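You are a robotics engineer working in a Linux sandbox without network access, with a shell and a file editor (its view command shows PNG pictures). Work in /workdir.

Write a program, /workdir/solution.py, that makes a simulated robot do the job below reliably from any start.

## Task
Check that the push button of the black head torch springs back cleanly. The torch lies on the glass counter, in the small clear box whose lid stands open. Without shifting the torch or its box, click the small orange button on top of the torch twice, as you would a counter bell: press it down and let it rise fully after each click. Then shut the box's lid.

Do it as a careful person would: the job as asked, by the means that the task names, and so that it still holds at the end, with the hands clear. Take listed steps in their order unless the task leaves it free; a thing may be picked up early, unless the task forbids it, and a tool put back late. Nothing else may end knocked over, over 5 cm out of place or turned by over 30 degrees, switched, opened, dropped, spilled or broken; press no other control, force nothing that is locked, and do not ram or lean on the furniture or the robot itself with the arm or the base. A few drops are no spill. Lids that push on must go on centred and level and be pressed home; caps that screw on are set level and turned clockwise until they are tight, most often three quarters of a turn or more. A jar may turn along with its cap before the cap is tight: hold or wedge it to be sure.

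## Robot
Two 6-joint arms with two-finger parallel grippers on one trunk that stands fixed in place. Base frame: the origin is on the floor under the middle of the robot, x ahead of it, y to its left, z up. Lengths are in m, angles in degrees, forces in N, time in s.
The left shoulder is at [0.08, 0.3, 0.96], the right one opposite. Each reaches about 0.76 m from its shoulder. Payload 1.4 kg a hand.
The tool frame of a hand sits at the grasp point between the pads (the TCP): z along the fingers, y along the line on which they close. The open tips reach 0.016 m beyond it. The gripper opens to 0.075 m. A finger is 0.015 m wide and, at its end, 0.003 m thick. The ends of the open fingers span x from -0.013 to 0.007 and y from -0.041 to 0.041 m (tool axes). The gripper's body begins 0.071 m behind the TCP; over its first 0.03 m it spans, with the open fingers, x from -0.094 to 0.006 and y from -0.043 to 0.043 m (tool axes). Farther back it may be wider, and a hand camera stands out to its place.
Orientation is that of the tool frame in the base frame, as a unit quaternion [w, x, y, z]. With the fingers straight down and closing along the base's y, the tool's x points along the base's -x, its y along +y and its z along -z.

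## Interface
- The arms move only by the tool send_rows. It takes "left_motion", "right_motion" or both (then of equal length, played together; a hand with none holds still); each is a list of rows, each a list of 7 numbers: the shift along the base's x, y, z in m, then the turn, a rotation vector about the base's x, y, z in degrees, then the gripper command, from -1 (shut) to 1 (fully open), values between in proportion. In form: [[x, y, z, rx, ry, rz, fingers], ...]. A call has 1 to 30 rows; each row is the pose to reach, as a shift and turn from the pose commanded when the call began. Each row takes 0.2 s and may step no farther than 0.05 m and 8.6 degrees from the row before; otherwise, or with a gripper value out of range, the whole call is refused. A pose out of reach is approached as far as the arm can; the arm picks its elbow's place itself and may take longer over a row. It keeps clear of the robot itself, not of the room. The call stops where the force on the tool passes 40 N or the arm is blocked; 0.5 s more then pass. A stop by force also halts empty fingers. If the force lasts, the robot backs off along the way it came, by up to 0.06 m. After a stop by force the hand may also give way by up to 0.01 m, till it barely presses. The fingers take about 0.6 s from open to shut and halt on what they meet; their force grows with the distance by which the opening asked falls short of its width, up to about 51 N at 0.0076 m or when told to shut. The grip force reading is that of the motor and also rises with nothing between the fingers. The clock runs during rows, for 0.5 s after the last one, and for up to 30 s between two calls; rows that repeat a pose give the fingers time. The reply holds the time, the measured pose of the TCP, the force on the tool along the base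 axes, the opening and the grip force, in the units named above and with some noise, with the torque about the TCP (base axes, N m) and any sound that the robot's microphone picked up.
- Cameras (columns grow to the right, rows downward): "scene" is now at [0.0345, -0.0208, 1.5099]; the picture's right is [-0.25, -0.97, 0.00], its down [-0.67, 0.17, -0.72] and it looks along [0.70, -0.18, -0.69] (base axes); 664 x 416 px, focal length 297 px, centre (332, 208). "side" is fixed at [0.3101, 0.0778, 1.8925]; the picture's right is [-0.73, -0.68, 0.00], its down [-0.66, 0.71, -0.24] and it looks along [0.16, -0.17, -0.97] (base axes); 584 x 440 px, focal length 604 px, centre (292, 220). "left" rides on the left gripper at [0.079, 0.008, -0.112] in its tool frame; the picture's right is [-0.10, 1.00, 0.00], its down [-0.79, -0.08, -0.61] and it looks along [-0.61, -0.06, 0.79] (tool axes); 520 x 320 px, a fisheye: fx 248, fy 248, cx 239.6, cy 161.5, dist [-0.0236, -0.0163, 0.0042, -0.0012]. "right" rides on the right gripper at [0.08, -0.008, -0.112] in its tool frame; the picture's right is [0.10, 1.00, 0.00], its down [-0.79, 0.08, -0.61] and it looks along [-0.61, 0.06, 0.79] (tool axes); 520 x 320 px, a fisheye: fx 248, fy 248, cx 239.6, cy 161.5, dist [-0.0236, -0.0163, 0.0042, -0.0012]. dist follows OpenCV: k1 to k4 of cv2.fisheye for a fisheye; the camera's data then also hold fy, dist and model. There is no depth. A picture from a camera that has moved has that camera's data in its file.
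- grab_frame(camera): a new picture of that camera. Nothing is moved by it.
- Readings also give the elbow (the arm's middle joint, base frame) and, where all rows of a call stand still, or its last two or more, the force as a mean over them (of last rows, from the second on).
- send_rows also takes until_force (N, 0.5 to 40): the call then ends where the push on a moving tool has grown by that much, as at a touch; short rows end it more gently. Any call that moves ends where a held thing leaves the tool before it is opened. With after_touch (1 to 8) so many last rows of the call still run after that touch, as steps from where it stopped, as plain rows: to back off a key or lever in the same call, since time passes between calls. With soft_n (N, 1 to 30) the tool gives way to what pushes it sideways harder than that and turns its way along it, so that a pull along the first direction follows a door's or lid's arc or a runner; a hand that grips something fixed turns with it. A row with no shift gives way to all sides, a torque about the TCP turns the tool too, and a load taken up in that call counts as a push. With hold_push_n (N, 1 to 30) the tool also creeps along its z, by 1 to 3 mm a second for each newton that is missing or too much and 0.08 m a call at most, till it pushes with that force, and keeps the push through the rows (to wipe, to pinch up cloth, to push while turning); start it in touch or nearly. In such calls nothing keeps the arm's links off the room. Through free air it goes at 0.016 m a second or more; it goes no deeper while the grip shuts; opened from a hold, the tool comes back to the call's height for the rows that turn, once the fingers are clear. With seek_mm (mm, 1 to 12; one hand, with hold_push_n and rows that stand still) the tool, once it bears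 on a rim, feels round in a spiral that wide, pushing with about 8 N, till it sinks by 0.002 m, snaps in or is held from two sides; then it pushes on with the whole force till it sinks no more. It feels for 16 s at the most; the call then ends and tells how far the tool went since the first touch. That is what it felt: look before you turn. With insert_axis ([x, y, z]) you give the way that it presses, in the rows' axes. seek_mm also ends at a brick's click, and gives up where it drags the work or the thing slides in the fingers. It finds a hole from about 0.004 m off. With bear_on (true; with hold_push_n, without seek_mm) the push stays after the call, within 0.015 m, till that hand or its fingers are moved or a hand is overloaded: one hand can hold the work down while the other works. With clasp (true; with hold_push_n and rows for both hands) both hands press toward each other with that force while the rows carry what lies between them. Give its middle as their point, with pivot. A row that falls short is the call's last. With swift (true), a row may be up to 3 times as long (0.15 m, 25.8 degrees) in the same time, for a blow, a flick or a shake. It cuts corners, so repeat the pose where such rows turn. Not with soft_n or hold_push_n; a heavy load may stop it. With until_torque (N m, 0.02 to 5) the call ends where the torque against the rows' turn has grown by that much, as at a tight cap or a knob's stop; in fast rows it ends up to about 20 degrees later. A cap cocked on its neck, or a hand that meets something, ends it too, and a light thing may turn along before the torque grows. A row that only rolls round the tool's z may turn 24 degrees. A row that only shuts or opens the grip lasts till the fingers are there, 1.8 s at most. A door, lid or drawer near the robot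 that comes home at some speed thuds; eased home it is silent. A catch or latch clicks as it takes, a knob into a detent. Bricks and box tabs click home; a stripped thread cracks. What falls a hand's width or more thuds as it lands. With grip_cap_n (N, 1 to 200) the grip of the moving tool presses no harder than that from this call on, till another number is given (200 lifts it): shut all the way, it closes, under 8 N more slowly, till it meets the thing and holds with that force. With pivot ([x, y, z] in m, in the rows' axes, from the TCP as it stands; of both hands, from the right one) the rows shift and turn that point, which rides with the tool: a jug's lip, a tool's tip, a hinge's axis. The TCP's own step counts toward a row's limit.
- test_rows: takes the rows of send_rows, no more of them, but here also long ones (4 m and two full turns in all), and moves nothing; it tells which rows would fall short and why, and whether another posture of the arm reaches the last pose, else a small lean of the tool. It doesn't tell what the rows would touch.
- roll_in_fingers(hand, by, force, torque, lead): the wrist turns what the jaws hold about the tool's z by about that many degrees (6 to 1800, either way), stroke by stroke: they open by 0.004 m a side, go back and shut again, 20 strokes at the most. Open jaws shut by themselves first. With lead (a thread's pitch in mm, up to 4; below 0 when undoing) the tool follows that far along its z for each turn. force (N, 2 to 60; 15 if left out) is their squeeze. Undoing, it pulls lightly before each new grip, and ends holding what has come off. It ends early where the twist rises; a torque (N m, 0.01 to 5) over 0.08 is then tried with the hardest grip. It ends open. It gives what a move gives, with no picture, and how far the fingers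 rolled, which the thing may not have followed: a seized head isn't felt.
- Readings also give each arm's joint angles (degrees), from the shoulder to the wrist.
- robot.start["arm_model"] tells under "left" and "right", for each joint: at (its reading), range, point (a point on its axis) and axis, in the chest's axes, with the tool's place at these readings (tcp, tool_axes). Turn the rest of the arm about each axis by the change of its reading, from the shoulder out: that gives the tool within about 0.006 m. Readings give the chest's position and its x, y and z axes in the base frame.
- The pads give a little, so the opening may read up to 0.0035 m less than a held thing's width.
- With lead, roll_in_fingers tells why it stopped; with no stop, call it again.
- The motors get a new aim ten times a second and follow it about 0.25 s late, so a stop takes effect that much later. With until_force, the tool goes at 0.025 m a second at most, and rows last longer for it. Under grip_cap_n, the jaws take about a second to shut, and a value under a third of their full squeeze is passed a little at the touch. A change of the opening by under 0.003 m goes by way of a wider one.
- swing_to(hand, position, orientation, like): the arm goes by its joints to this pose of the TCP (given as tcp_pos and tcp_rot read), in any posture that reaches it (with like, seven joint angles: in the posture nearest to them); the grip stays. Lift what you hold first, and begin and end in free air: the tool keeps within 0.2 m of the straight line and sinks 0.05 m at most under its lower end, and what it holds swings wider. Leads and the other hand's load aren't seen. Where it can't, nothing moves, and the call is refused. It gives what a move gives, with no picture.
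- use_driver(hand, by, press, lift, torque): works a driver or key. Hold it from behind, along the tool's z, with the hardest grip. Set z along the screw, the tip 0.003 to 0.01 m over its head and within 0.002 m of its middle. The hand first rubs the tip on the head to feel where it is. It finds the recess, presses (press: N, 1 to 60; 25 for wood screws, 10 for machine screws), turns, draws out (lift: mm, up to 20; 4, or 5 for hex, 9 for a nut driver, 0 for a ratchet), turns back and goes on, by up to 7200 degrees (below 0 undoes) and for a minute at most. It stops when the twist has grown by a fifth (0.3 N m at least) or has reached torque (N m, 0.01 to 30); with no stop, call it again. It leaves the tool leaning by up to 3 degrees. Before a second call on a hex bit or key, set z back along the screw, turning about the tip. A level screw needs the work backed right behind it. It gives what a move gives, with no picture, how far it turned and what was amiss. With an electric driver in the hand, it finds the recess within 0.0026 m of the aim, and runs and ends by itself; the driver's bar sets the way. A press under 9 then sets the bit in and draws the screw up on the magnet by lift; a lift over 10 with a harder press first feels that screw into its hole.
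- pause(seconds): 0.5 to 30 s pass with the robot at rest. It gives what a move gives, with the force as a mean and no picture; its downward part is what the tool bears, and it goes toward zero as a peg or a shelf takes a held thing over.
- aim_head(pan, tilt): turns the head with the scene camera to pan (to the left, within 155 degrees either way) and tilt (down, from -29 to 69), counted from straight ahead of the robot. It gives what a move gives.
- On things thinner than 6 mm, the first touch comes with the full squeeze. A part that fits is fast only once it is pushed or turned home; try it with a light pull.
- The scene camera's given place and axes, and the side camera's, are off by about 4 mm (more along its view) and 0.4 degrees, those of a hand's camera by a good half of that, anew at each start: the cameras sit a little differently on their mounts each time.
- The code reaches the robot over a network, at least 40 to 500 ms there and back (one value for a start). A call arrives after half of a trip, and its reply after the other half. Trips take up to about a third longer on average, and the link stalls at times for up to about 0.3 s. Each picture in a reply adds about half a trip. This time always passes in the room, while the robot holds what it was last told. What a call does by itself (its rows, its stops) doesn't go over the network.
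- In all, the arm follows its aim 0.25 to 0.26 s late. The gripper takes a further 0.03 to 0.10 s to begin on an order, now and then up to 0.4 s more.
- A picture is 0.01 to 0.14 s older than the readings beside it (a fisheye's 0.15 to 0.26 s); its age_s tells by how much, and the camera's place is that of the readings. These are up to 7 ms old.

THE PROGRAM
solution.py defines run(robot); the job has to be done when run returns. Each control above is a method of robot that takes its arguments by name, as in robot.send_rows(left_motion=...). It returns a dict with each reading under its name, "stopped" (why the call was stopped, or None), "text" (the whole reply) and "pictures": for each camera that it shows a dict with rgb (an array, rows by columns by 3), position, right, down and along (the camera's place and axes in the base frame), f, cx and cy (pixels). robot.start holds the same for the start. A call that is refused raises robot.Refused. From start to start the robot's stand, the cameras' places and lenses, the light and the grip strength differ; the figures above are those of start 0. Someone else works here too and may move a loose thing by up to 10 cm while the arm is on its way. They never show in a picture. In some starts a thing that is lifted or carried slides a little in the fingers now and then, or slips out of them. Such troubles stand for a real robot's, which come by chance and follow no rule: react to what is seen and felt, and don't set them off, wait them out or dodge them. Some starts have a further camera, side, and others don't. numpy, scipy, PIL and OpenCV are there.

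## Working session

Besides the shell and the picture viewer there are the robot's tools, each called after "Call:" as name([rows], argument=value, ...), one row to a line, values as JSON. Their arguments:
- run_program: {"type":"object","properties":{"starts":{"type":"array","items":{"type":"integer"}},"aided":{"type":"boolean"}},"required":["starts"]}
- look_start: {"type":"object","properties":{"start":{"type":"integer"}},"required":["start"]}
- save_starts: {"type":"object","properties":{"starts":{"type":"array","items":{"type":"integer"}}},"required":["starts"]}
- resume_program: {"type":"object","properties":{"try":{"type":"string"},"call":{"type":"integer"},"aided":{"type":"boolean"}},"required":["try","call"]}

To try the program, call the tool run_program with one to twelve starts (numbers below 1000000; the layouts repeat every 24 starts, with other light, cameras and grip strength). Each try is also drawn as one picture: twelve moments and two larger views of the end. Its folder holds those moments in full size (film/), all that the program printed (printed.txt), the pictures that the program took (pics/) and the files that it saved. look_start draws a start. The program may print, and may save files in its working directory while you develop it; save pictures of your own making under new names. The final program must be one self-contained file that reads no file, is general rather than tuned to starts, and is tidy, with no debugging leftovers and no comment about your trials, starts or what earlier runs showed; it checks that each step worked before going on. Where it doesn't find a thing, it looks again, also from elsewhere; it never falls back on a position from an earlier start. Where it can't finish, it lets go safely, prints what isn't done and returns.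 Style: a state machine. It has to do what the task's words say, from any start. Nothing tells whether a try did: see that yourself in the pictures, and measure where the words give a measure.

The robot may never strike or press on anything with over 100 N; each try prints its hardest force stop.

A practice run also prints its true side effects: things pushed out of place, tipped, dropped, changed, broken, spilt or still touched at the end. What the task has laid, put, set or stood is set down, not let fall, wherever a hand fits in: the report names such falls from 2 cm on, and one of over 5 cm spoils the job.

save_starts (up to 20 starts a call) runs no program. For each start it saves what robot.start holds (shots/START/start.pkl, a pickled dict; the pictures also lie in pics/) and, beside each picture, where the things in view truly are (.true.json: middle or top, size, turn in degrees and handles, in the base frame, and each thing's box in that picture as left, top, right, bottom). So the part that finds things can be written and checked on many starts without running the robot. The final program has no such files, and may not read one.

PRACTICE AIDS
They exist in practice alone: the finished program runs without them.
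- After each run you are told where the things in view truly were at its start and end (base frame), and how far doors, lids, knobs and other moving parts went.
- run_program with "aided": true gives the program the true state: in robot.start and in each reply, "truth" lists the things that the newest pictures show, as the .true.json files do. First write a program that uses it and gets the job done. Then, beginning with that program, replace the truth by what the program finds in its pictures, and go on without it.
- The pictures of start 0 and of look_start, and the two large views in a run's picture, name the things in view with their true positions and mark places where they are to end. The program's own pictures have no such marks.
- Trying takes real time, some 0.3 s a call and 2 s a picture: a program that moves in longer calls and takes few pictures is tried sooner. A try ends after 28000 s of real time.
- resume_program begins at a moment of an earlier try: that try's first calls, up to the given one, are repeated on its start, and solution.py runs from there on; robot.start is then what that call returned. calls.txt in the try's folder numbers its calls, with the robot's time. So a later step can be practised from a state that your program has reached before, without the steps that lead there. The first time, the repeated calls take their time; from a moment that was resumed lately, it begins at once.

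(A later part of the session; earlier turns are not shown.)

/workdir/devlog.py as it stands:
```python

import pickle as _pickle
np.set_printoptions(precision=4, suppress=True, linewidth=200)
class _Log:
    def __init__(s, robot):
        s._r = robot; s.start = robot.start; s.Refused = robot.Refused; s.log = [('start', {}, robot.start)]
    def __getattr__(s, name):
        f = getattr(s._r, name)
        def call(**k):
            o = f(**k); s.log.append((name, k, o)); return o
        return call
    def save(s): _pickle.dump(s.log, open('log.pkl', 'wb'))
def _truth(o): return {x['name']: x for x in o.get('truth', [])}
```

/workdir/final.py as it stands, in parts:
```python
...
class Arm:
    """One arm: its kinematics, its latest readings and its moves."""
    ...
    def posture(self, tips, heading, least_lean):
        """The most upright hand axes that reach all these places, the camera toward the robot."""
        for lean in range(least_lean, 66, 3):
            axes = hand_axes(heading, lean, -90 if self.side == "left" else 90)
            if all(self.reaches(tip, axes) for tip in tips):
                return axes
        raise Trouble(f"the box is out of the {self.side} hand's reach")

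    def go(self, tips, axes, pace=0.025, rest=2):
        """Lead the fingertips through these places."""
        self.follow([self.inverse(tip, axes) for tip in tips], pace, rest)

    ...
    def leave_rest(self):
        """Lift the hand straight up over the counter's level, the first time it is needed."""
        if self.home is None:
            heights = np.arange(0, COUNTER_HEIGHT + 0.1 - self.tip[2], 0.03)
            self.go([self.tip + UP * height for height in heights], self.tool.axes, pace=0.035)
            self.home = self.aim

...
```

Call:
run_program(starts=[1,9], aided=true)

```text
start 1: the program ran to its end; ended at 78 s after 44 calls; force stops 0; side effects: none; picture: runs/013_start1/film.png
truly, at the start (base frame, m): torch box lid middle [0.595, -0.049, 0.993], turned to 105.0 degrees (shut 0.0, open 105.0); silver middle frame middle [0.696, 0.212, 0.903], turned -2.0 degrees; head torch middle [0.594, 0.02, 0.923], turned -90.0 degrees; clear torch box middle [0.595, 0.02, 0.923], turned -90.0 degrees; plum 6.5 inch screen guard middle [0.75, -0.364, 0.9], turned -77.0 degrees
truly, at the end (base frame, m): torch button middle [0.588, 0.02, 0.939], slid to -0.0 (shut 0.0, open 0.002); torch box lid middle [0.595, 0.022, 0.953], turned to -0.0 degrees (shut 0.0, open 105.0); head torch middle [0.594, 0.02, 0.923], turned -90.0 degrees; clear torch box middle [0.595, 0.02, 0.923], turned -90.0 degrees; silver middle frame middle [0.696, 0.212, 0.903], turned -2.0 degrees
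truly, parts that move: torch box lid turns from 0 (shut) to 105 (open) degrees: 105 at the start, -0 to 105 on the way, -0 at the end; tweezers leg turns from 0 (shut) to 3 (open) degrees: 3 at the start, 3 to 3 on the way, 3 at the end; swivel cap turns from 0 (shut) to 360 (open) degrees: 0 at the start, 0 to 0 on the way, 0 at the end; torch button slides from 0 (shut) to 2 (open) mm: -0 at the start, -0 to 0.5 on the way, -0 at the end
1  0.6  0.3  0.4  0.  -0.1]  0.0002 [0.594, 0.02, 0.923] 105.0
      move 21 l t30.1 [587.   10.  949.9] [ 0.   0.6  1.   0.2  0.2 -0.1] click -0.0 [0.594, 0.02, 0.923] 105.0
      move 22 l t32.1 [586.4   9.8 956.2] [ 0.  -1.3  0.  -0.1  0.1  0. ] click -0.0 [0.594, 0.019, 0.923] 105.0
CHECK_CLICK
  sight left m0.79 edge [-1.   0.3  2.2] torch [587.4   9.5 954.1] yaw-2.0 glow1.50 [0.7 1.8 0.9] [0.594, 0.019, 0.923]
      move 24 l t37.3 [587.3   9.3 964.4] [ 0.  -1.6  1.2 -0.7  0.   0. ]  -0.0 [0.594, 0.019, 0.923] 105.0
  sight left m0.99 edge [ 0.5 -0.1  9.7] torch [586.7   9.4 954.7] yaw-2.0 glow1.45 [0.7 1.8 0.9] [0.594, 0.019, 0.923]
SURVEY
      move 26 l t39.9 [ 578.    13.4 1069. ] [-0.1 -1.1  0.9 -0.5 -0.2  0. ]  -0.0 [0.594, 0.019, 0.923] 105.0
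      move 27 l t43.8 [309.4 299.2 987.6] [ 0.1 -0.4  0.2  0.1  0.3 -0.1]  -0.0 [0.594, 0.019, 0.923] 105.0
REACH_LID
      move 29 r t47.8 [ 306.7 -300.3  983.4] [ 0.1 -0.5 -0.6  0.4  0.1  0. ]  -0.0 [0.594, 0.019, 0.923] 105.0
      move 30 r t52.9 [ 592.2   28.3 1089.9] [ 0.2  0.3  0.1 -0.   0.3  0.5]  -0.0 [0.594, 0.019, 0.923] 105.0
  sight right m0.99 edge [  4.1   6.1 138.3] torch [588.3  22.1 951.6] yaw1.5 glow2.57 [0. 0. 0.] [0.594, 0.019, 0.923]
      move 32 r t56.2 [ 602.5 -116.5 1078.4] [-0.2 -1.6  1.7 -1.  -0.7 -0.1]  -0.0 [0.594, 0.019, 0.923] 105.0
PUSH_LID
      move 34 r t59.0 [ 599.3  -88.9 1005.6] [ 0.3 -0.9  0.   0.2  0.4  0.3]  -0.0 [0.594, 0.019, 0.923] 105.0
      move 35 r t63.4 [594.6  35.9 998.1] [ 0.2  0.7  0.8 -0.9  0.4  0.4]  -0.0 [0.594, 0.02, 0.923] 26.3
      move 36 r t64.9 [594.7  40.8 992.9] [ 0.3  0.7  0.8 -1.   0.2  0.5]  -0.0 [0.594, 0.02, 0.923] 21.1
      move 37 r t66.3 [595.4  41.8 987.5] [ 0.2  0.5  1.  -0.9  0.2  0.4]  -0.0 [0.594, 0.02, 0.923] 17.2
      move 38 r t67.7 [594.7  41.7 980.8] [ 0.2  0.6  0.4 -0.5  0.2  0.4]  -0.0 [0.594, 0.02, 0.923] 11.9
      move 39 r t69.1 [594.5  41.9 976.9] [ 0.2  0.7  0.6 -0.8  0.2  0.4]  -0.0 [0.594, 0.02, 0.923] 9.0
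      move 40 r t70.5 [594.8  42.6 972.2] [ 0.1  0.6  0.7 -0.8  0.2  0.4]  -0.0 [0.594, 0.02, 0.923] 5.1
      move 41 r t71.9 [594.6  42.6 965.9] [ 0.1  0.6  0.5 -0.6  0.2  0.4] click -0.0 [0.594, 0.02, 0.923] -0.0
      move 42 r t74.1 [ 585.3   37.6 1074.1] [ 0.2 -0.7  0.3 -0.5  0.1  0.2]  -0.0 [0.594, 0.02, 0.923] -0.0
      move 43 r t77.9 [ 309.2 -297.4  987.7] [-0.5 -0.7  0.7 -0.2  0.1 -0.5]  -0.0 [0.594, 0.02, 0.923] -0.0
CHECK_LID
  lid angle 0
Done: the button was clicked twice and the lid is shut.

start 9: the program ran to its end; ended at 81 s after 57 calls; force stops 0; side effects: none; picture: runs/013_start9/film.png
truly, at the start (base frame, m): torch box lid middle [0.495, 0.001, 0.993], turned to 105.0 degrees (shut 0.0, open 105.0); head torch middle [0.494, 0.07, 0.923], turned -90.0 degrees; clear torch box middle [0.495, 0.07, 0.923], turned -90.0 degrees; silver middle frame middle [0.596, 0.262, 0.903], turned -2.0 degrees; grey back cover middle [0.601, 0.087, 0.901], turned -179.0 degrees; red peel tab middle [0.707, 0.222, 0.909], turned -161.0 degrees; gold-edged phone case middle [0.715, 0.376, 0.905], turned -25.0 degrees; white foam sheet middle [0.662, 0.31, 0.766], turned -90.0 degrees; old screen middle [0.661, -0.415, 0.901], turned -91.0 degrees; black phone middle [0.729, 0.246, 0.904], turned -99.0 degrees
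truly, at the end (base frame, m): torch button middle [0.488, 0.07, 0.939], slid to -0.0 (shut 0.0, open 0.002); torch box lid middle [0.495, 0.072, 0.953], turned to -0.0 degrees (shut 0.0, open 105.0); head torch middle [0.494, 0.07, 0.923], turned -90.0 degrees; clear torch box middle [0.495, 0.07, 0.923], turned -90.0 degrees; silver middle frame middle [0.596, 0.262, 0.903], turned -2.0 degrees; grey back cover middle [0.601, 0.087, 0.901], turned -179.0 degrees; red peel tab middle [0.707, 0.222, 0.909], turned -161.0 degrees; gold-edged phone case middle [0.715, 0.376, 0.905], turned -25.0 degrees; old screen middle [0.661, -0.415, 0.901], turned -91.0 degrees; white foam sheet middle [0.662, 0.31, 0.766], turned -90.0 degrees; black phone middle [0.729, 0.246, 0.904], turned -99.0 degrees; white glue tube middle [0.67, -0.411, 0.914], turned -78.0 degrees
truly, parts that move: torch box lid turns from 0 (shut) to 105 (open) degrees: 105 at the start, -0 to 105 on the way, -0 at the end; tweezers leg turns from 0 (shut) to 3 (open) degrees: 3 at the start, 3 to 3 on the way, 3 at the end; swivel cap turns from 0 (shut) to 360 (open) degrees: 0 at the start, 0 to 0 on the way, 0 at the end; torch button slides from 0 (shut) to 2 (open) mm: -0 at the start, -0 to 0.8 on the way, -0 at the end
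6.2  66.8 943.9] [-0.1  0.8 -0.5  0.3  0.   0. ]  -0.0 [0.494, 0.07, 0.923] 105.0
      move 34 l t37.3 [485.1  67.5 940.7] [ 0.   0.6 -0.2  0.2  0.1 -0. ]  -0.0 [0.494, 0.07, 0.923] 105.0
      move 35 l t38.3 [485.   67.3 940.4] [ 0.   0.9 -0.1  0.3  0.2 -0.1]  0.0 [0.494, 0.07, 0.923] 105.0
      move 36 l t39.4 [485.3  67.5 939.5] [ 0.   0.8  0.5  0.1  0.3 -0.1] click 0.0008 [0.494, 0.07, 0.923] 105.0
      move 37 l t41.2 [485.3  67.  953.3] [-0.1 -0.8 -0.3 -0.1 -0.1  0. ]  -0.0 [0.494, 0.07, 0.923] 105.0
CHECK_CLICK
  sight left m1.00 edge [-1.7  0.4  7.9] torch [487.   66.6 945.4] yaw-0.0 glow1.23 [ 3.2  0.2 -4.3] [0.494, 0.07, 0.923]
SURVEY
      move 39 l t43.5 [ 473.6   73.6 1079.3] [ 0.1 -0.3 -0.2  0.3  0.   0. ]  -0.0 [0.494, 0.07, 0.923] 105.0
      move 40 l t47.4 [ 306.9  296.  1016.3] [-0.1  0.1 -0.1  0.4  0.3 -0.2]  -0.0 [0.494, 0.07, 0.923] 105.0
REACH_LID
      move 42 r t49.9 [ 237.5 -462.  1018.2] [-0.1  0.   0.   0.   0.   0. ]  -0.0 [0.494, 0.07, 0.923] 105.0
      move 43 r t56.0 [ 492.7   71.6 1088.6] [ 0.2  0.7 -0.3 -0.1  0.3  0.6]  -0.0 [0.494, 0.07, 0.923] 105.0
  sight right m1.00 edge [  2.3  -1.1 140.7] torch [490.3  72.8 947.8] yaw-0.4 glow1.41 [0. 0. 0.] [0.494, 0.07, 0.923]
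      move 45 r t58.8 [ 498.7  -66.6 1078.7] [-0.1 -0.8  0.7 -0.5 -0.3  0.1]  -0.0 [0.494, 0.07, 0.923] 105.0
PUSH_LID
      move 47 r t61.5 [ 495.9  -38.7 1016.7] [ 0.4  0.6  0.5 -0.8  0.5  0.5]  -0.0 [0.494, 0.07, 0.923] 105.0
      move 48 r t65.8 [497.7  87.  990.6] [ 0.2  0.7  0.3 -0.6  0.1  0.2]  -0.0 [0.494, 0.07, 0.923] 24.5
      move 49 r t67.3 [497.1  91.3 984.3] [ 0.2  0.7 -0.1 -0.6  0.2  0.2]  -0.0 [0.494, 0.07, 0.923] 18.8
      move 50 r t68.5 [498.4  92.6 981.3] [ 0.2  0.6  0.4 -0.5  0.2  0.2]  -0.0 [0.494, 0.07, 0.923] 16.3
      move 51 r t69.8 [499.1  93.1 977. ] [ 0.2  0.6  0.7 -0.7  0.2  0.2]  -0.0 [0.494, 0.07, 0.923] 13.4
      move 52 r t71.0 [498.7  92.9 973.7] [ 0.1  0.7  0.6 -0.7  0.2  0.2]  -0.0 [0.494, 0.07, 0.923] 11.0
      move 53 r t72.3 [498.2  93.  968.4] [ 0.1  0.8  0.5 -0.6  0.2  0.2]  -0.0 [0.494, 0.07, 0.923] 7.0
      move 54 r t73.5 [498.   92.8 963. ] [ 0.1  0.8  0.5 -0.8  0.2  0.1] click -0.0 [0.494, 0.07, 0.923] -0.0
      move 55 r t75.5 [ 488.9   86.4 1076.6] [ 0.1 -0.6  0.1 -0.1 -0.1  0.1]  -0.0 [0.494, 0.07, 0.923] -0.0
      move 56 r t80.8 [ 242.2 -461.2 1017.5] [-0.7 -0.8  0.7  0.1  0.1 -0.9]  -0.0 [0.494, 0.07, 0.923] -0.0
CHECK_LID
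  lid angle 0
Done: the button was clicked twice and the lid is shut.
```

```bash
cd /workdir; grep -v '^$' runs/013_start1/printed.txt | head -42 | cut -c1-170;  head -52 runs/013_start9/printed.txt | cut -c1-170
```

```text
SURVEY
APPROACH
      move 2 l t4.1 [307.5 299.3 985.1] [-0.  -0.5 -0.3  0.1  0.  -0.1]   [0.594, 0.02, 0.923] 105.0
      move 3 l t8.5 [ 590.4   32.5 1068.5] [ 0.1  1.2 -1.5  0.6 -0.3  0.5]   [0.594, 0.02, 0.923] 105.0
  sight left m1.00 edge [  6.   21.8 110.4] torch [583.8  10.9 958.1] yaw-1.5 glow1.28 [0. 0. 0.] [0.594, 0.02, 0.923]
      move 5 l t11.4 [ 583.7   12.2 1024.5] [ 0.2  0.6  0.1  0.   0.2 -0.1]  -0.0 [0.594, 0.02, 0.923] 105.0
  sight left m1.00 edge [-1.5  2.7 66.9] torch [585.2   9.4 957.6] yaw-1.5 glow1.24 [0. 0. 0.] [0.594, 0.02, 0.923]
      move 7 l t13.7 [585.   10.5 989.1] [ 0.2  1.  -0.8  0.5  0.4 -0.2]  -0.0 [0.594, 0.02, 0.923] 105.0
  sight left m0.92 edge [-0.9  1.8 33.2] torch [585.9   8.7 956. ] yaw-1.7 glow1.32 [0. 0. 0.] [0.594, 0.02, 0.923]
  sight left m0.92 edge [ 0.4  2.  34.8] torch [584.6   8.5 954.4] yaw-1.6 glow1.32 [0.7 1.8 0.9] [0.594, 0.02, 0.923]
LINE_UP
      move 10 l t16.5 [585.5   9.5 970.3] [ 0.1  1.  -0.3  0.2  0.1  0. ]  -0.0 [0.594, 0.02, 0.923] 105.0
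  sight left m0.93 edge [ 0.   0.9 17.1] torch [585.4   8.6 953.2] yaw-1.9 glow1.42 [0.7 1.8 0.9] [0.594, 0.02, 0.923]
PRESS
      move 12 l t18.7 [585.6  10.5 950.5] [ 0.   1.1 -1.3  0.9 -0.1  0. ]  0.0005 [0.594, 0.02, 0.923] 105.0
      move 13 l t20.1 [585.   11.7 950.5] [ 0.1  1.2 -0.7  0.6  0.1 -0.1] click -0.0 [0.594, 0.02, 0.923] 105.0
      move 14 l t22.0 [584.7  11.6 966.9] [ 0.1 -0.7 -0.5  0.   0.   0. ]  -0.0 [0.594, 0.02, 0.923] 105.0
CHECK_CLICK
  sight left m0.87 edge [-1.8  1.7 12.5] torch [586.5   9.7 954.3] yaw-1.8 glow3.06 [0.7 1.8 0.9] [0.594, 0.02, 0.923]
LINE_UP
      move 16 l t23.5 [587.4   9.4 972.4] [ 0.1 -0.5 -0.3  0.1 -0.   0.2]  -0.0 [0.594, 0.02, 0.923] 105.0
      move 17 l t24.7 [586.8   9.3 971.3] [ 0.1 -0.5 -0.4  0.2 -0.   0.2]  -0.0 [0.594, 0.02, 0.923] 105.0
  sight left m0.94 edge [ 0.6  0.1 17. ] torch [586.1   9.2 954.3] yaw-1.9 glow3.06 [0.7 1.8 0.9] [0.594, 0.02, 0.923]
PRESS
      move 19 l t27.5 [587.7  10.  952.5] [ 0.1  0.4  0.4 -0.1  0.   0. ]  -0.0 [0.594, 0.02, 0.923] 105.0
      move 20 l t28.8 [587.    9.  950.3] [-0.1  0.6  0.3  0.4  0.  -0.1]  0.0002 [0.594, 0.02, 0.923] 105.0
      move 21 l t30.1 [587.   10.  949.9] [ 0.   0.6  1.   0.2  0.2 -0.1] click -0.0 [0.594, 0.02, 0.923] 105.0
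      move 22 l t32.1 [586.4   9.8 956.2] [ 0.  -1.3  0.  -0.1  0.1  0. ] click -0.0 [0.594, 0.019, 0.923] 105.0
CHECK_CLICK
  sight left m0.79 edge [-1.   0.3  2.2] torch [587.4   9.5 954.1] yaw-2.0 glow1.50 [0.7 1.8 0.9] [0.594, 0.019, 0.923]
      move 24 l t37.3 [587.3   9.3 964.4] [ 0.  -1.6  1.2 -0.7  0.   0. ]  -0.0 [0.594, 0.019, 0.923] 105.0
  sight left m0.99 edge [ 0.5 -0.1  9.7] torch [586.7   9.4 954.7] yaw-2.0 glow1.45 [0.7 1.8 0.9] [0.594, 0.019, 0.923]
SURVEY
      move 26 l t39.9 [ 578.    13.4 1069. ] [-0.1 -1.1  0.9 -0.5 -0.2  0. ]  -0.0 [0.594, 0.019, 0.923] 105.0
      move 27 l t43.8 [309.4 299.2 987.6] [ 0.1 -0.4  0.2  0.1  0.3 -0.1]  -0.0 [0.594, 0.019, 0.923] 105.0
REACH_LID
      move 29 r t47.8 [ 306.7 -300.3  983.4] [ 0.1 -0.5 -0.6  0.4  0.1  0. ]  -0.0 [0.594, 0.019, 0.923] 105.0
      move 30 r t52.9 [ 592.2   28.3 1089.9] [ 0.2  0.3  0.1 -0.   0.3  0.5]  -0.0 [0.594, 0.019, 0.923] 105.0
  sight right m0.99 edge [  4.1   6.1 138.3] torch [588.3  22.1 951.6] yaw1.5 glow2.57 [0. 0. 0.] [0.594, 0.019, 0.923]
      move 32 r t56.2 [ 602.5 -116.5 1078.4] [-0.2 -1.6  1.7 -1.  -0.7 -0.1]  -0.0 [0.594, 0.019, 0.923] 105.0
PUSH_LID
      move 34 r t59.0 [ 599.3  -88.9 1005.6] [ 0.3 -0.9  0.   0.2  0.4  0.3]  -0.0 [0.594, 0.019, 0.923] 105.0
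SURVEY
APPROACH
      move 2 l t3.1 [ 305.6  297.2 1016.7] [0.  0.  0.  0.  0.1 0. ]   [0.494, 0.07, 0.923] 105.0
      move 3 l t7.0 [ 493.8   77.3 1068.2] [ 0.2  0.2  0.5 -0.4 -0.4  0.4]   [0.494, 0.07, 0.923] 105.0
  sight left m0.92 edge [  3.4   7.9 128.1] torch [490.4  69.4 940.1] yaw-0.0 glow1.75 [0. 0. 0.] [0.494, 0.07, 0.923]
      move 5 l t9.3 [ 488.7   70.8 1001.8] [ 0.1  0.6 -0.5 -0.   0.2  0.3]  -0.0 [0.494, 0.07, 0.923] 105.0
  sight left m1.00 edge [-0.9  1.9 60.9] torch [489.7  68.9 940.8] yaw-0.1 glow1.29 [0. 0. 0.] [0.494, 0.07, 0.923]
      move 7 l t11.2 [489.6  68.6 963.2] [-0.  -0.8  0.9 -0.8  0.2  0.1]  -0.0 [0.494, 0.07, 0.923] 105.0
  sight left m1.00 edge [ 0.1  0.2 21.9] torch [489.5  68.4 941.2] yaw-0.0 glow1.21 [0. 0. 0.] [0.494, 0.07, 0.923]
  sight left m1.00 edge [ 3.2  2.2 18. ] torch [486.5  66.4 945.2] yaw-0.0 glow1.21 [ 3.2  0.2 -4.3] [0.494, 0.07, 0.923]
LINE_UP
      move 10 l t12.8 [488.6  67.7 962.8] [ 0.1 -0.7  0.4 -0.1 -0.2  0.1]  -0.0 [0.494, 0.07, 0.923] 105.0
      move 11 l t13.8 [486.8  67.7 961.7] [ 0.2 -0.6  0.1  0.2 -0.4  0.1]  -0.0 [0.494, 0.07, 0.923] 105.0
      move 12 l t14.9 [485.2  66.5 961.6] [-0.  -0.6  0.1 -0.  -0.8 -0.1]  -0.0 [0.494, 0.07, 0.923] 105.0
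      move 13 l t15.9 [485.1  65.7 962.1] [-0.  -0.6  0.1 -0.3 -0.5 -0.1]  -0.0 [0.494, 0.07, 0.923] 105.0
      move 14 l t17.0 [486.3  65.5 962.6] [-0.  -0.6  0.1 -0.3 -0.1 -0.1]  -0.0 [0.494, 0.07, 0.923] 105.0
      move 15 l t18.1 [487.3  65.7 962.8] [-0.  -0.5  0.  -0.1 -0.  -0.1]  -0.0 [0.494, 0.07, 0.923] 105.0
      move 16 l t19.1 [487.4  66.1 962.7] [ 0.1 -0.5  0.   0.2 -0.   0. ]  -0.0 [0.494, 0.07, 0.923] 105.0
      move 17 l t20.1 [485.8  67.  962.2] [ 0.1 -0.6  0.1 -0.  -0.   0. ]  -0.0 [0.494, 0.07, 0.923] 105.0
  sight left m1.00 edge [-1.5 -0.2 16.8] torch [487.3  67.2 945.4] yaw-0.0 glow1.22 [ 3.2  0.2 -4.3] [0.494, 0.07, 0.923]
      move 19 l t21.4 [487.3  66.3 962.5] [-0.  -0.5  0.   0.2  0.1  0. ]  -0.0 [0.494, 0.07, 0.923] 105.0
      move 20 l t22.5 [487.3  66.3 962.5] [-0.  -0.5  0.   0.2  0.4  0. ]  -0.0 [0.494, 0.07, 0.923] 105.0
      move 21 l t23.5 [487.4  67.2 962.2] [ 0.1 -0.5  0.   0.1  0.4  0. ]  -0.0 [0.494, 0.07, 0.923] 105.0
  sight left m1.00 edge [ 0.4  0.2 17. ] torch [487.   67.  945.2] yaw-0.1 glow1.21 [ 3.2  0.2 -4.3] [0.494, 0.07, 0.923]
PRESS
      move 23 l t25.8 [487.4  68.6 944. ] [ 0.1  0.8 -0.5  0.4 -0.1  0. ]  -0.0 [0.494, 0.07, 0.923] 105.0
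      move 24 l t26.9 [486.2  68.4 941.9] [ 0.   0.6 -0.1  0.2  0.  -0. ]  -0.0 [0.494, 0.07, 0.923] 105.0
      move 25 l t27.9 [485.3  68.4 940.3] [ 0.   0.8  0.   0.1  0.1 -0.1]  0.0002 [0.494, 0.07, 0.923] 105.0
      move 26 l t28.9 [485.6  69.  939.7] [ 0.   0.8  0.4  0.1  0.1 -0.1] click 0.0005 [0.494, 0.07, 0.923] 105.0
      move 27 l t30.8 [484.9  68.3 953.5] [-0.1 -0.6 -0.5 -0.2 -0.1  0. ]  -0.0 [0.494, 0.07, 0.923] 105.0
CHECK_CLICK
  sight left m1.00 edge [-2.1  1.7  7.7] torch [487.   66.6 945.8] yaw0.0 glow3.02 [ 3.2  0.2 -4.3] [0.494, 0.07, 0.923]
LINE_UP
      move 29 l t32.1 [486.6  67.8 955.3] [ 0.  -0.6 -0.2 -0.6 -0.2  0. ]  -0.0 [0.494, 0.07, 0.923] 105.0
      move 30 l t33.1 [489.4  66.1 957.1] [ 0.  -0.5 -0.2 -0.1 -0.5 -0.1]  -0.0 [0.494, 0.07, 0.923] 105.0
      move 31 l t34.1 [487.5  66.9 957. ] [ 0.  -0.6 -0.1 -0.2 -0.3  0. ]  -0.0 [0.494, 0.07, 0.923] 105.0
  sight left m1.00 edge [ 0.3 -0.3 11.5] torch [487.2  67.2 945.5] yaw0.1 glow3.01 [ 3.2  0.2 -4.3] [0.494, 0.07, 0.923]
PRESS
      move 33 l t36.2 [486.2  66.8 943.9] [-0.1  0.8 -0.5  0.3  0.   0. ]  -0.0 [0.494, 0.07, 0.923] 105.0
      move 34 l t37.3 [485.1  67.5 940.7] [ 0.   0.6 -0.2  0.2  0.1 -0. ]  -0.0 [0.494, 0.07, 0.923] 105.0
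      move 35 l t38.3 [485.   67.3 940.4] [ 0.   0.9 -0.1  0.3  0.2 -0.1]  0.0 [0.494, 0.07, 0.923] 105.0
      move 36 l t39.4 [485.3  67.5 939.5] [ 0.   0.8  0.5  0.1  0.3 -0.1] click 0.0008 [0.494, 0.07, 0.923] 105.0
      move 37 l t41.2 [485.3  67.  953.3] [-0.1 -0.8 -0.3 -0.1 -0.1  0. ]  -0.0 [0.494, 0.07, 0.923] 105.0
CHECK_CLICK
  sight left m1.00 edge [-1.7  0.4  7.9] torch [487.   66.6 945.4] yaw-0.0 glow1.23 [ 3.2  0.2 -4.3] [0.494, 0.07, 0.923]
SURVEY
      move 39 l t43.5 [ 473.6   73.6 1079.3] [ 0.1 -0.3 -0.2  0.3  0.   0. ]  -0.0 [0.494, 0.07, 0.923] 105.0
      move 40 l t47.4 [ 306.9  296.  1016.3] [-0.1  0.1 -0.1  0.4  0.3 -0.2]  -0.0 [0.494, 0.07, 0.923] 105.0
REACH_LID
      move 42 r t49.9 [ 237.5 -462.  1018.2] [-0.1  0.   0.   0.   0.   0. ]  -0.0 [0.494, 0.07, 0.923] 105.0
      move 43 r t56.0 [ 492.7   71.6 1088.6] [ 0.2  0.7 -0.3 -0.1  0.3  0.6]  -0.0 [0.494, 0.07, 0.923] 105.0
  sight right m1.00 edge [  2.3  -1.1 140.7] torch [490.3  72.8 947.8] yaw-0.4 glow1.41 [0. 0. 0.] [0.494, 0.07, 0.923]
```

View /workdir/runs/013_start1/film.png

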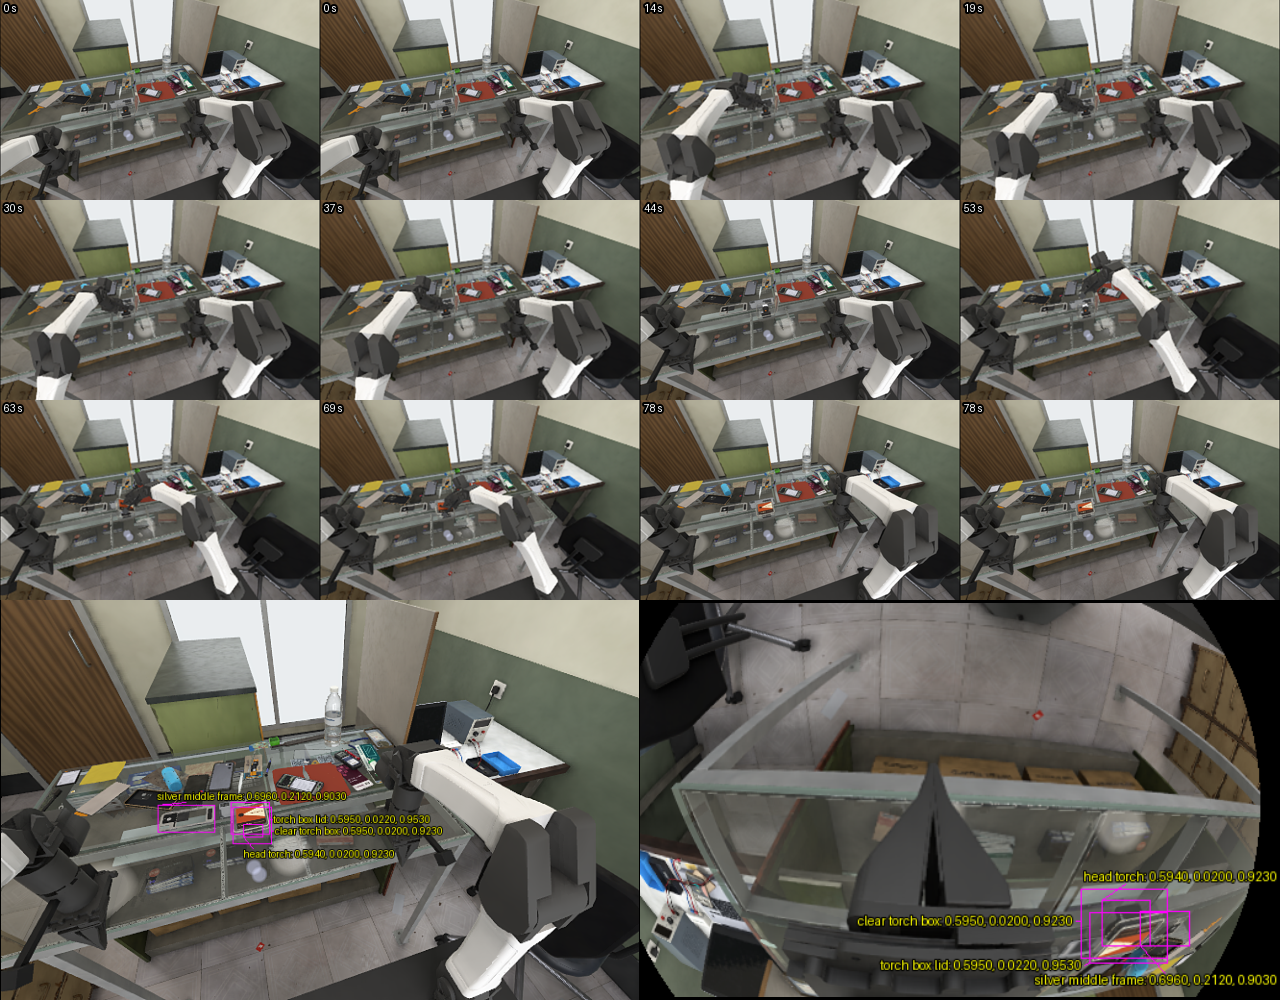

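```bash
cd /workdir; cat > exp10.py <<'EOF'
def run(robot):
    r=_Log(robot)
    a=Arm(r,'left'); a.leave_rest()
    tip=np.array([.585,.01,1.07]); 
    a.go([tip],a.posture([tip],-30,20))
    tip=np.array([.55,.12,.97]); a.go([tip],a.posture([tip],-30,35))
    def sh(tag,o):
        a.reading=o; print(tag,'t%.2f'%o['clock'],(a.tip*1e3).round(1),(a.aim-a.joints).round(1),o['left_contact_force'])
    for i in range(10): sh('pause',r.pause(seconds=.5))
    for i in range(10): sh('still',r.send_rows(left_motion=[[0,0,0,0,0,0,-1]]))
    for i in range(10): sh('tiny',r.send_rows(left_motion=[[0,0,1e-5*(-1)**i,0,0,0,-1]]))
    for i in range(10): sh('small',r.send_rows(left_motion=[[0,0,5e-4*(-1)**i,0,0,0,-1]]))
    for i in range(6): sh('right',r.send_rows(right_motion=[[0,0,5e-4*(-1)**i,0,0,0,1]]))
    r.save()
EOF
cat final.py devlog.py exp10.py > solution.py
```

```text
(no output)
```

Call:
run_program(starts=[1], aided=true)

```text
start 1: the program ran to its end; ended at 57 s after 49 calls; force stops 0; side effects: none; picture: runs/014_start1/film.png
truly, at the start (base frame, m): torch box lid middle [0.595, -0.049, 0.993], turned to 105.0 degrees (shut 0.0, open 105.0); silver middle frame middle [0.696, 0.212, 0.903], turned -2.0 degrees; head torch middle [0.594, 0.02, 0.923], turned -90.0 degrees; clear torch box middle [0.595, 0.02, 0.923], turned -90.0 degrees; plum 6.5 inch screen guard middle [0.75, -0.364, 0.9], turned -77.0 degrees
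truly, at the end (base frame, m): torch box lid middle [0.595, -0.049, 0.993], turned to 105.0 degrees (shut 0.0, open 105.0); head torch middle [0.594, 0.02, 0.923], turned -90.0 degrees; clear torch box middle [0.595, 0.02, 0.923], turned -90.0 degrees; silver middle frame middle [0.696, 0.212, 0.903], turned -2.0 degrees; grey back cover middle [0.701, 0.037, 0.901], turned -179.0 degrees; tweezers leg middle [0.817, 0.041, 0.904], turned to 3.0 degrees (shut 0.0, open 3.0); black phone middle [0.829, 0.196, 0.904], turned -99.0 degrees; straight tweezers middle [0.814, 0.041, 0.901], turned -99.0 degrees; white foam sheet middle [0.762, 0.26, 0.766], turned -90.0 degrees; grey parts pack middle [0.813, 0.113, 0.771], turned -87.0 degrees; gold-edged phone case middle [0.815, 0.326, 0.905], turned -25.0 degrees; grey phone middle [0.88, 0.102, 0.905], turned -98.0 degrees; swivel cap middle [0.844, -0.056, 0.906], turned to 0.0 degrees (shut 0.0, open 360.0); opened phone middle [0.749, -0.161, 0.908], turned -36.0 degrees; phone battery middle [0.742, -0.171, 0.907], turned -36.0 degrees; blue glue remover middle [0.895, 0.272, 0.921], turned -70.0 degrees
truly, parts that move: torch box lid turns from 0 (shut) to 105 (open) degrees: 105 at the start, 105 to 105 on the way, 105 at the end; tweezers leg turns from 0 (shut) to 3 (open) degrees: 3 at the start, 3 to 3 on the way, 3 at the end; swivel cap turns from 0 (shut) to 360 (open) degrees: 0 at the start, 0 to 0 on the way, 0 at the end
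-0.9  0.6 -0.6 -0.3 -0. ] [5.2, -1.1, 0.4]
still t29.00 [550.2 119.5 964.3] [-0.1 -0.9  0.6 -0.6 -0.3 -0. ] [5.1, -1.6, 0.6]
still t29.90 [550.2 119.5 964.3] [-0.1 -0.9  0.6 -0.6 -0.3 -0. ] [3.9, -0.8, 1.1]
still t30.80 [550.2 119.6 964.3] [-0.1 -0.9  0.6 -0.6 -0.3 -0. ] [3.3, -1.1, 0.8]
still t31.80 [550.1 119.4 964.4] [-0.1 -0.9  0.6 -0.6 -0.3 -0. ] [4.1, -1.3, 0.3]
tiny t32.70 [550.1 119.4 964.4] [-0.1 -0.9  0.6 -0.6 -0.3 -0. ] [4.3, -0.7, -0.4]
tiny t33.70 [550.1 119.4 964.4] [-0.1 -0.9  0.6 -0.6 -0.3 -0. ] [4.1, -1.4, 1.1]
tiny t34.70 [550.1 119.4 964.4] [-0.1 -0.8  0.6 -0.6 -0.3 -0. ] [3.3, -1.2, 0.3]
tiny t35.70 [550.1 119.4 964.5] [-0.1 -0.8  0.6 -0.6 -0.3 -0. ] [3.0, -1.0, -0.7]
tiny t36.60 [550.1 119.4 964.5] [-0.1 -0.8  0.6 -0.6 -0.3 -0. ] [3.9, -0.8, 0.1]
tiny t37.50 [550.  119.4 964.5] [-0.1 -0.8  0.6 -0.6 -0.3 -0. ] [3.9, -1.0, 1.3]
tiny t38.50 [550.  119.4 964.5] [-0.1 -0.8  0.6 -0.6 -0.3 -0. ] [3.6, -1.1, 0.1]
tiny t39.50 [550.  119.4 964.5] [-0.1 -0.8  0.6 -0.6 -0.3 -0. ] [3.1, -1.8, 1.2]
tiny t40.50 [550.  119.4 964.5] [-0.1 -0.8  0.6 -0.6 -0.3 -0. ] [3.6, -1.1, 0.9]
tiny t41.40 [550.  119.5 964.5] [-0.1 -0.8  0.6 -0.6 -0.3 -0. ] [3.2, -0.9, 0.5]
small t42.30 [550.  119.5 964.6] [-0.1 -0.8  0.6 -0.6 -0.3 -0. ] [1.0, -0.5, 0.3]
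small t43.20 [550.  119.6 964.6] [-0.1 -0.8  0.5 -0.6 -0.3 -0. ] [4.4, -0.9, 1.4]
small t44.20 [550.  119.6 964.7] [-0.1 -0.8  0.5 -0.6 -0.3 -0. ] [2.5, -0.3, -0.1]
small t45.10 [550.1 119.6 964.7] [-0.1 -0.8  0.5 -0.6 -0.3 -0. ] [2.2, -1.3, 0.1]
small t46.10 [550.  119.7 964.7] [-0.1 -0.8  0.5 -0.6 -0.3 -0. ] [2.8, -1.3, -0.3]
small t47.00 [550.  119.7 964.7] [-0.1 -0.8  0.5 -0.6 -0.3 -0. ] [2.7, -0.3, 0.6]
small t48.00 [550.  119.7 964.7] [-0.1 -0.8  0.5 -0.6 -0.3 -0. ] [2.8, -1.1, -0.2]
small t48.90 [550.  119.7 964.8] [-0.1 -0.8  0.5 -0.6 -0.3 -0. ] [3.0, -1.2, 0.2]
small t49.90 [550.  119.7 964.8] [-0.1 -0.8  0.5 -0.6 -0.3 -0. ] [2.8, -0.4, 0.7]
small t50.80 [550.  119.7 964.8] [-0.1 -0.8  0.5 -0.6 -0.3 -0. ] [3.0, -0.8, 1.8]
right t51.80 [550.  119.7 964.8] [-0.1 -0.8  0.5 -0.6 -0.3 -0. ] [2.2, -0.9, 0.6]
right t52.70 [550.  119.7 964.8] [-0.1 -0.8  0.5 -0.6 -0.3 -0. ] [4.2, -1.6, 0.2]
right t53.70 [550.  119.7 964.9] [-0.1 -0.8  0.5 -0.6 -0.3 -0. ] [2.7, -1.1, 0.0]
right t54.60 [550.  119.7 964.9] [-0.1 -0.7  0.5 -0.6 -0.3 -0. ] [3.1, -0.6, -0.4]
right t55.60 [550.  119.7 964.9] [-0.1 -0.7  0.5 -0.6 -0.3 -0. ] [2.5, -0.9, -0.9]
right t56.50 [549.9 119.7 964.9] [-0.1 -0.7  0.5 -0.6 -0.3 -0. ] [2.5, -1.8, 0.1]
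```

```bash
cd /workdir; cat runs/014_start1/printed.txt
```

```text
pause t11.10 [550.6 119.3 964.2] [-0.2 -1.   0.8 -0.6 -0.3 -0.1] [5.1, -1.1, 0.9]
pause t12.40 [550.6 119.3 964.2] [-0.2 -1.   0.8 -0.6 -0.3 -0.1] [4.6, -0.9, 0.2]
pause t13.60 [550.6 119.3 964.2] [-0.2 -1.   0.7 -0.6 -0.3 -0.1] [4.7, -1.7, 0.5]
pause t14.80 [550.5 119.3 964.2] [-0.2 -1.   0.7 -0.6 -0.3 -0.1] [5.2, -2.1, 0.7]
pause t16.10 [550.5 119.4 964.2] [-0.2 -1.   0.7 -0.6 -0.3 -0.1] [4.4, -2.0, 1.6]
pause t17.30 [550.5 119.4 964.2] [-0.2 -0.9  0.7 -0.6 -0.3 -0.1] [5.2, -1.2, 0.5]
pause t18.60 [550.4 119.4 964.2] [-0.2 -0.9  0.7 -0.6 -0.3 -0.1] [3.7, -1.3, 0.9]
pause t19.80 [550.4 119.4 964.2] [-0.2 -0.9  0.7 -0.6 -0.3 -0.1] [3.2, -0.6, 1.0]
pause t21.10 [550.4 119.4 964.2] [-0.2 -0.9  0.7 -0.6 -0.3 -0.1] [4.6, -1.3, 1.4]
pause t22.30 [550.3 119.4 964.2] [-0.2 -0.9  0.7 -0.6 -0.3 -0. ] [4.7, -1.5, 1.5]
still t23.30 [550.3 119.5 964.2] [-0.2 -0.9  0.7 -0.6 -0.3 -0. ] [4.5, -0.9, -0.1]
still t24.20 [550.3 119.5 964.2] [-0.2 -0.9  0.7 -0.6 -0.3 -0. ] [4.6, -1.6, 0.3]
still t25.10 [550.3 119.5 964.2] [-0.1 -0.9  0.7 -0.6 -0.3 -0. ] [4.6, -1.7, 0.7]
still t26.10 [550.2 119.5 964.2] [-0.1 -0.9  0.6 -0.6 -0.3 -0. ] [3.1, -0.2, 0.6]
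still t27.10 [550.2 119.5 964.3] [-0.1 -0.9  0.6 -0.6 -0.3 -0. ] [3.5, -0.4, 0.3]
still t28.00 [550.2 119.5 964.3] [-0.1 -0.9  0.6 -0.6 -0.3 -0. ] [5.2, -1.1, 0.4]
still t29.00 [550.2 119.5 964.3] [-0.1 -0.9  0.6 -0.6 -0.3 -0. ] [5.1, -1.6, 0.6]
still t29.90 [550.2 119.5 964.3] [-0.1 -0.9  0.6 -0.6 -0.3 -0. ] [3.9, -0.8, 1.1]
still t30.80 [550.2 119.6 964.3] [-0.1 -0.9  0.6 -0.6 -0.3 -0. ] [3.3, -1.1, 0.8]
still t31.80 [550.1 119.4 964.4] [-0.1 -0.9  0.6 -0.6 -0.3 -0. ] [4.1, -1.3, 0.3]
tiny t32.70 [550.1 119.4 964.4] [-0.1 -0.9  0.6 -0.6 -0.3 -0. ] [4.3, -0.7, -0.4]
tiny t33.70 [550.1 119.4 964.4] [-0.1 -0.9  0.6 -0.6 -0.3 -0. ] [4.1, -1.4, 1.1]
tiny t34.70 [550.1 119.4 964.4] [-0.1 -0.8  0.6 -0.6 -0.3 -0. ] [3.3, -1.2, 0.3]
tiny t35.70 [550.1 119.4 964.5] [-0.1 -0.8  0.6 -0.6 -0.3 -0. ] [3.0, -1.0, -0.7]
tiny t36.60 [550.1 119.4 964.5] [-0.1 -0.8  0.6 -0.6 -0.3 -0. ] [3.9, -0.8, 0.1]
tiny t37.50 [550.  119.4 964.5] [-0.1 -0.8  0.6 -0.6 -0.3 -0. ] [3.9, -1.0, 1.3]
tiny t38.50 [550.  119.4 964.5] [-0.1 -0.8  0.6 -0.6 -0.3 -0. ] [3.6, -1.1, 0.1]
tiny t39.50 [550.  119.4 964.5] [-0.1 -0.8  0.6 -0.6 -0.3 -0. ] [3.1, -1.8, 1.2]
tiny t40.50 [550.  119.4 964.5] [-0.1 -0.8  0.6 -0.6 -0.3 -0. ] [3.6, -1.1, 0.9]
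tiny t41.40 [550.  119.5 964.5] [-0.1 -0.8  0.6 -0.6 -0.3 -0. ] [3.2, -0.9, 0.5]
small t42.30 [550.  119.5 964.6] [-0.1 -0.8  0.6 -0.6 -0.3 -0. ] [1.0, -0.5, 0.3]
small t43.20 [550.  119.6 964.6] [-0.1 -0.8  0.5 -0.6 -0.3 -0. ] [4.4, -0.9, 1.4]
small t44.20 [550.  119.6 964.7] [-0.1 -0.8  0.5 -0.6 -0.3 -0. ] [2.5, -0.3, -0.1]
small t45.10 [550.1 119.6 964.7] [-0.1 -0.8  0.5 -0.6 -0.3 -0. ] [2.2, -1.3, 0.1]
small t46.10 [550.  119.7 964.7] [-0.1 -0.8  0.5 -0.6 -0.3 -0. ] [2.8, -1.3, -0.3]
small t47.00 [550.  119.7 964.7] [-0.1 -0.8  0.5 -0.6 -0.3 -0. ] [2.7, -0.3, 0.6]
small t48.00 [550.  119.7 964.7] [-0.1 -0.8  0.5 -0.6 -0.3 -0. ] [2.8, -1.1, -0.2]
small t48.90 [550.  119.7 964.8] [-0.1 -0.8  0.5 -0.6 -0.3 -0. ] [3.0, -1.2, 0.2]
small t49.90 [550.  119.7 964.8] [-0.1 -0.8  0.5 -0.6 -0.3 -0. ] [2.8, -0.4, 0.7]
small t50.80 [550.  119.7 964.8] [-0.1 -0.8  0.5 -0.6 -0.3 -0. ] [3.0, -0.8, 1.8]
right t51.80 [550.  119.7 964.8] [-0.1 -0.8  0.5 -0.6 -0.3 -0. ] [2.2, -0.9, 0.6]
right t52.70 [550.  119.7 964.8] [-0.1 -0.8  0.5 -0.6 -0.3 -0. ] [4.2, -1.6, 0.2]
right t53.70 [550.  119.7 964.9] [-0.1 -0.8  0.5 -0.6 -0.3 -0. ] [2.7, -1.1, 0.0]
right t54.60 [550.  119.7 964.9] [-0.1 -0.7  0.5 -0.6 -0.3 -0. ] [3.1, -0.6, -0.4]
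right t55.60 [550.  119.7 964.9] [-0.1 -0.7  0.5 -0.6 -0.3 -0. ] [2.5, -0.9, -0.9]
right t56.50 [549.9 119.7 964.9] [-0.1 -0.7  0.5 -0.6 -0.3 -0. ] [2.5, -1.8, 0.1]
```

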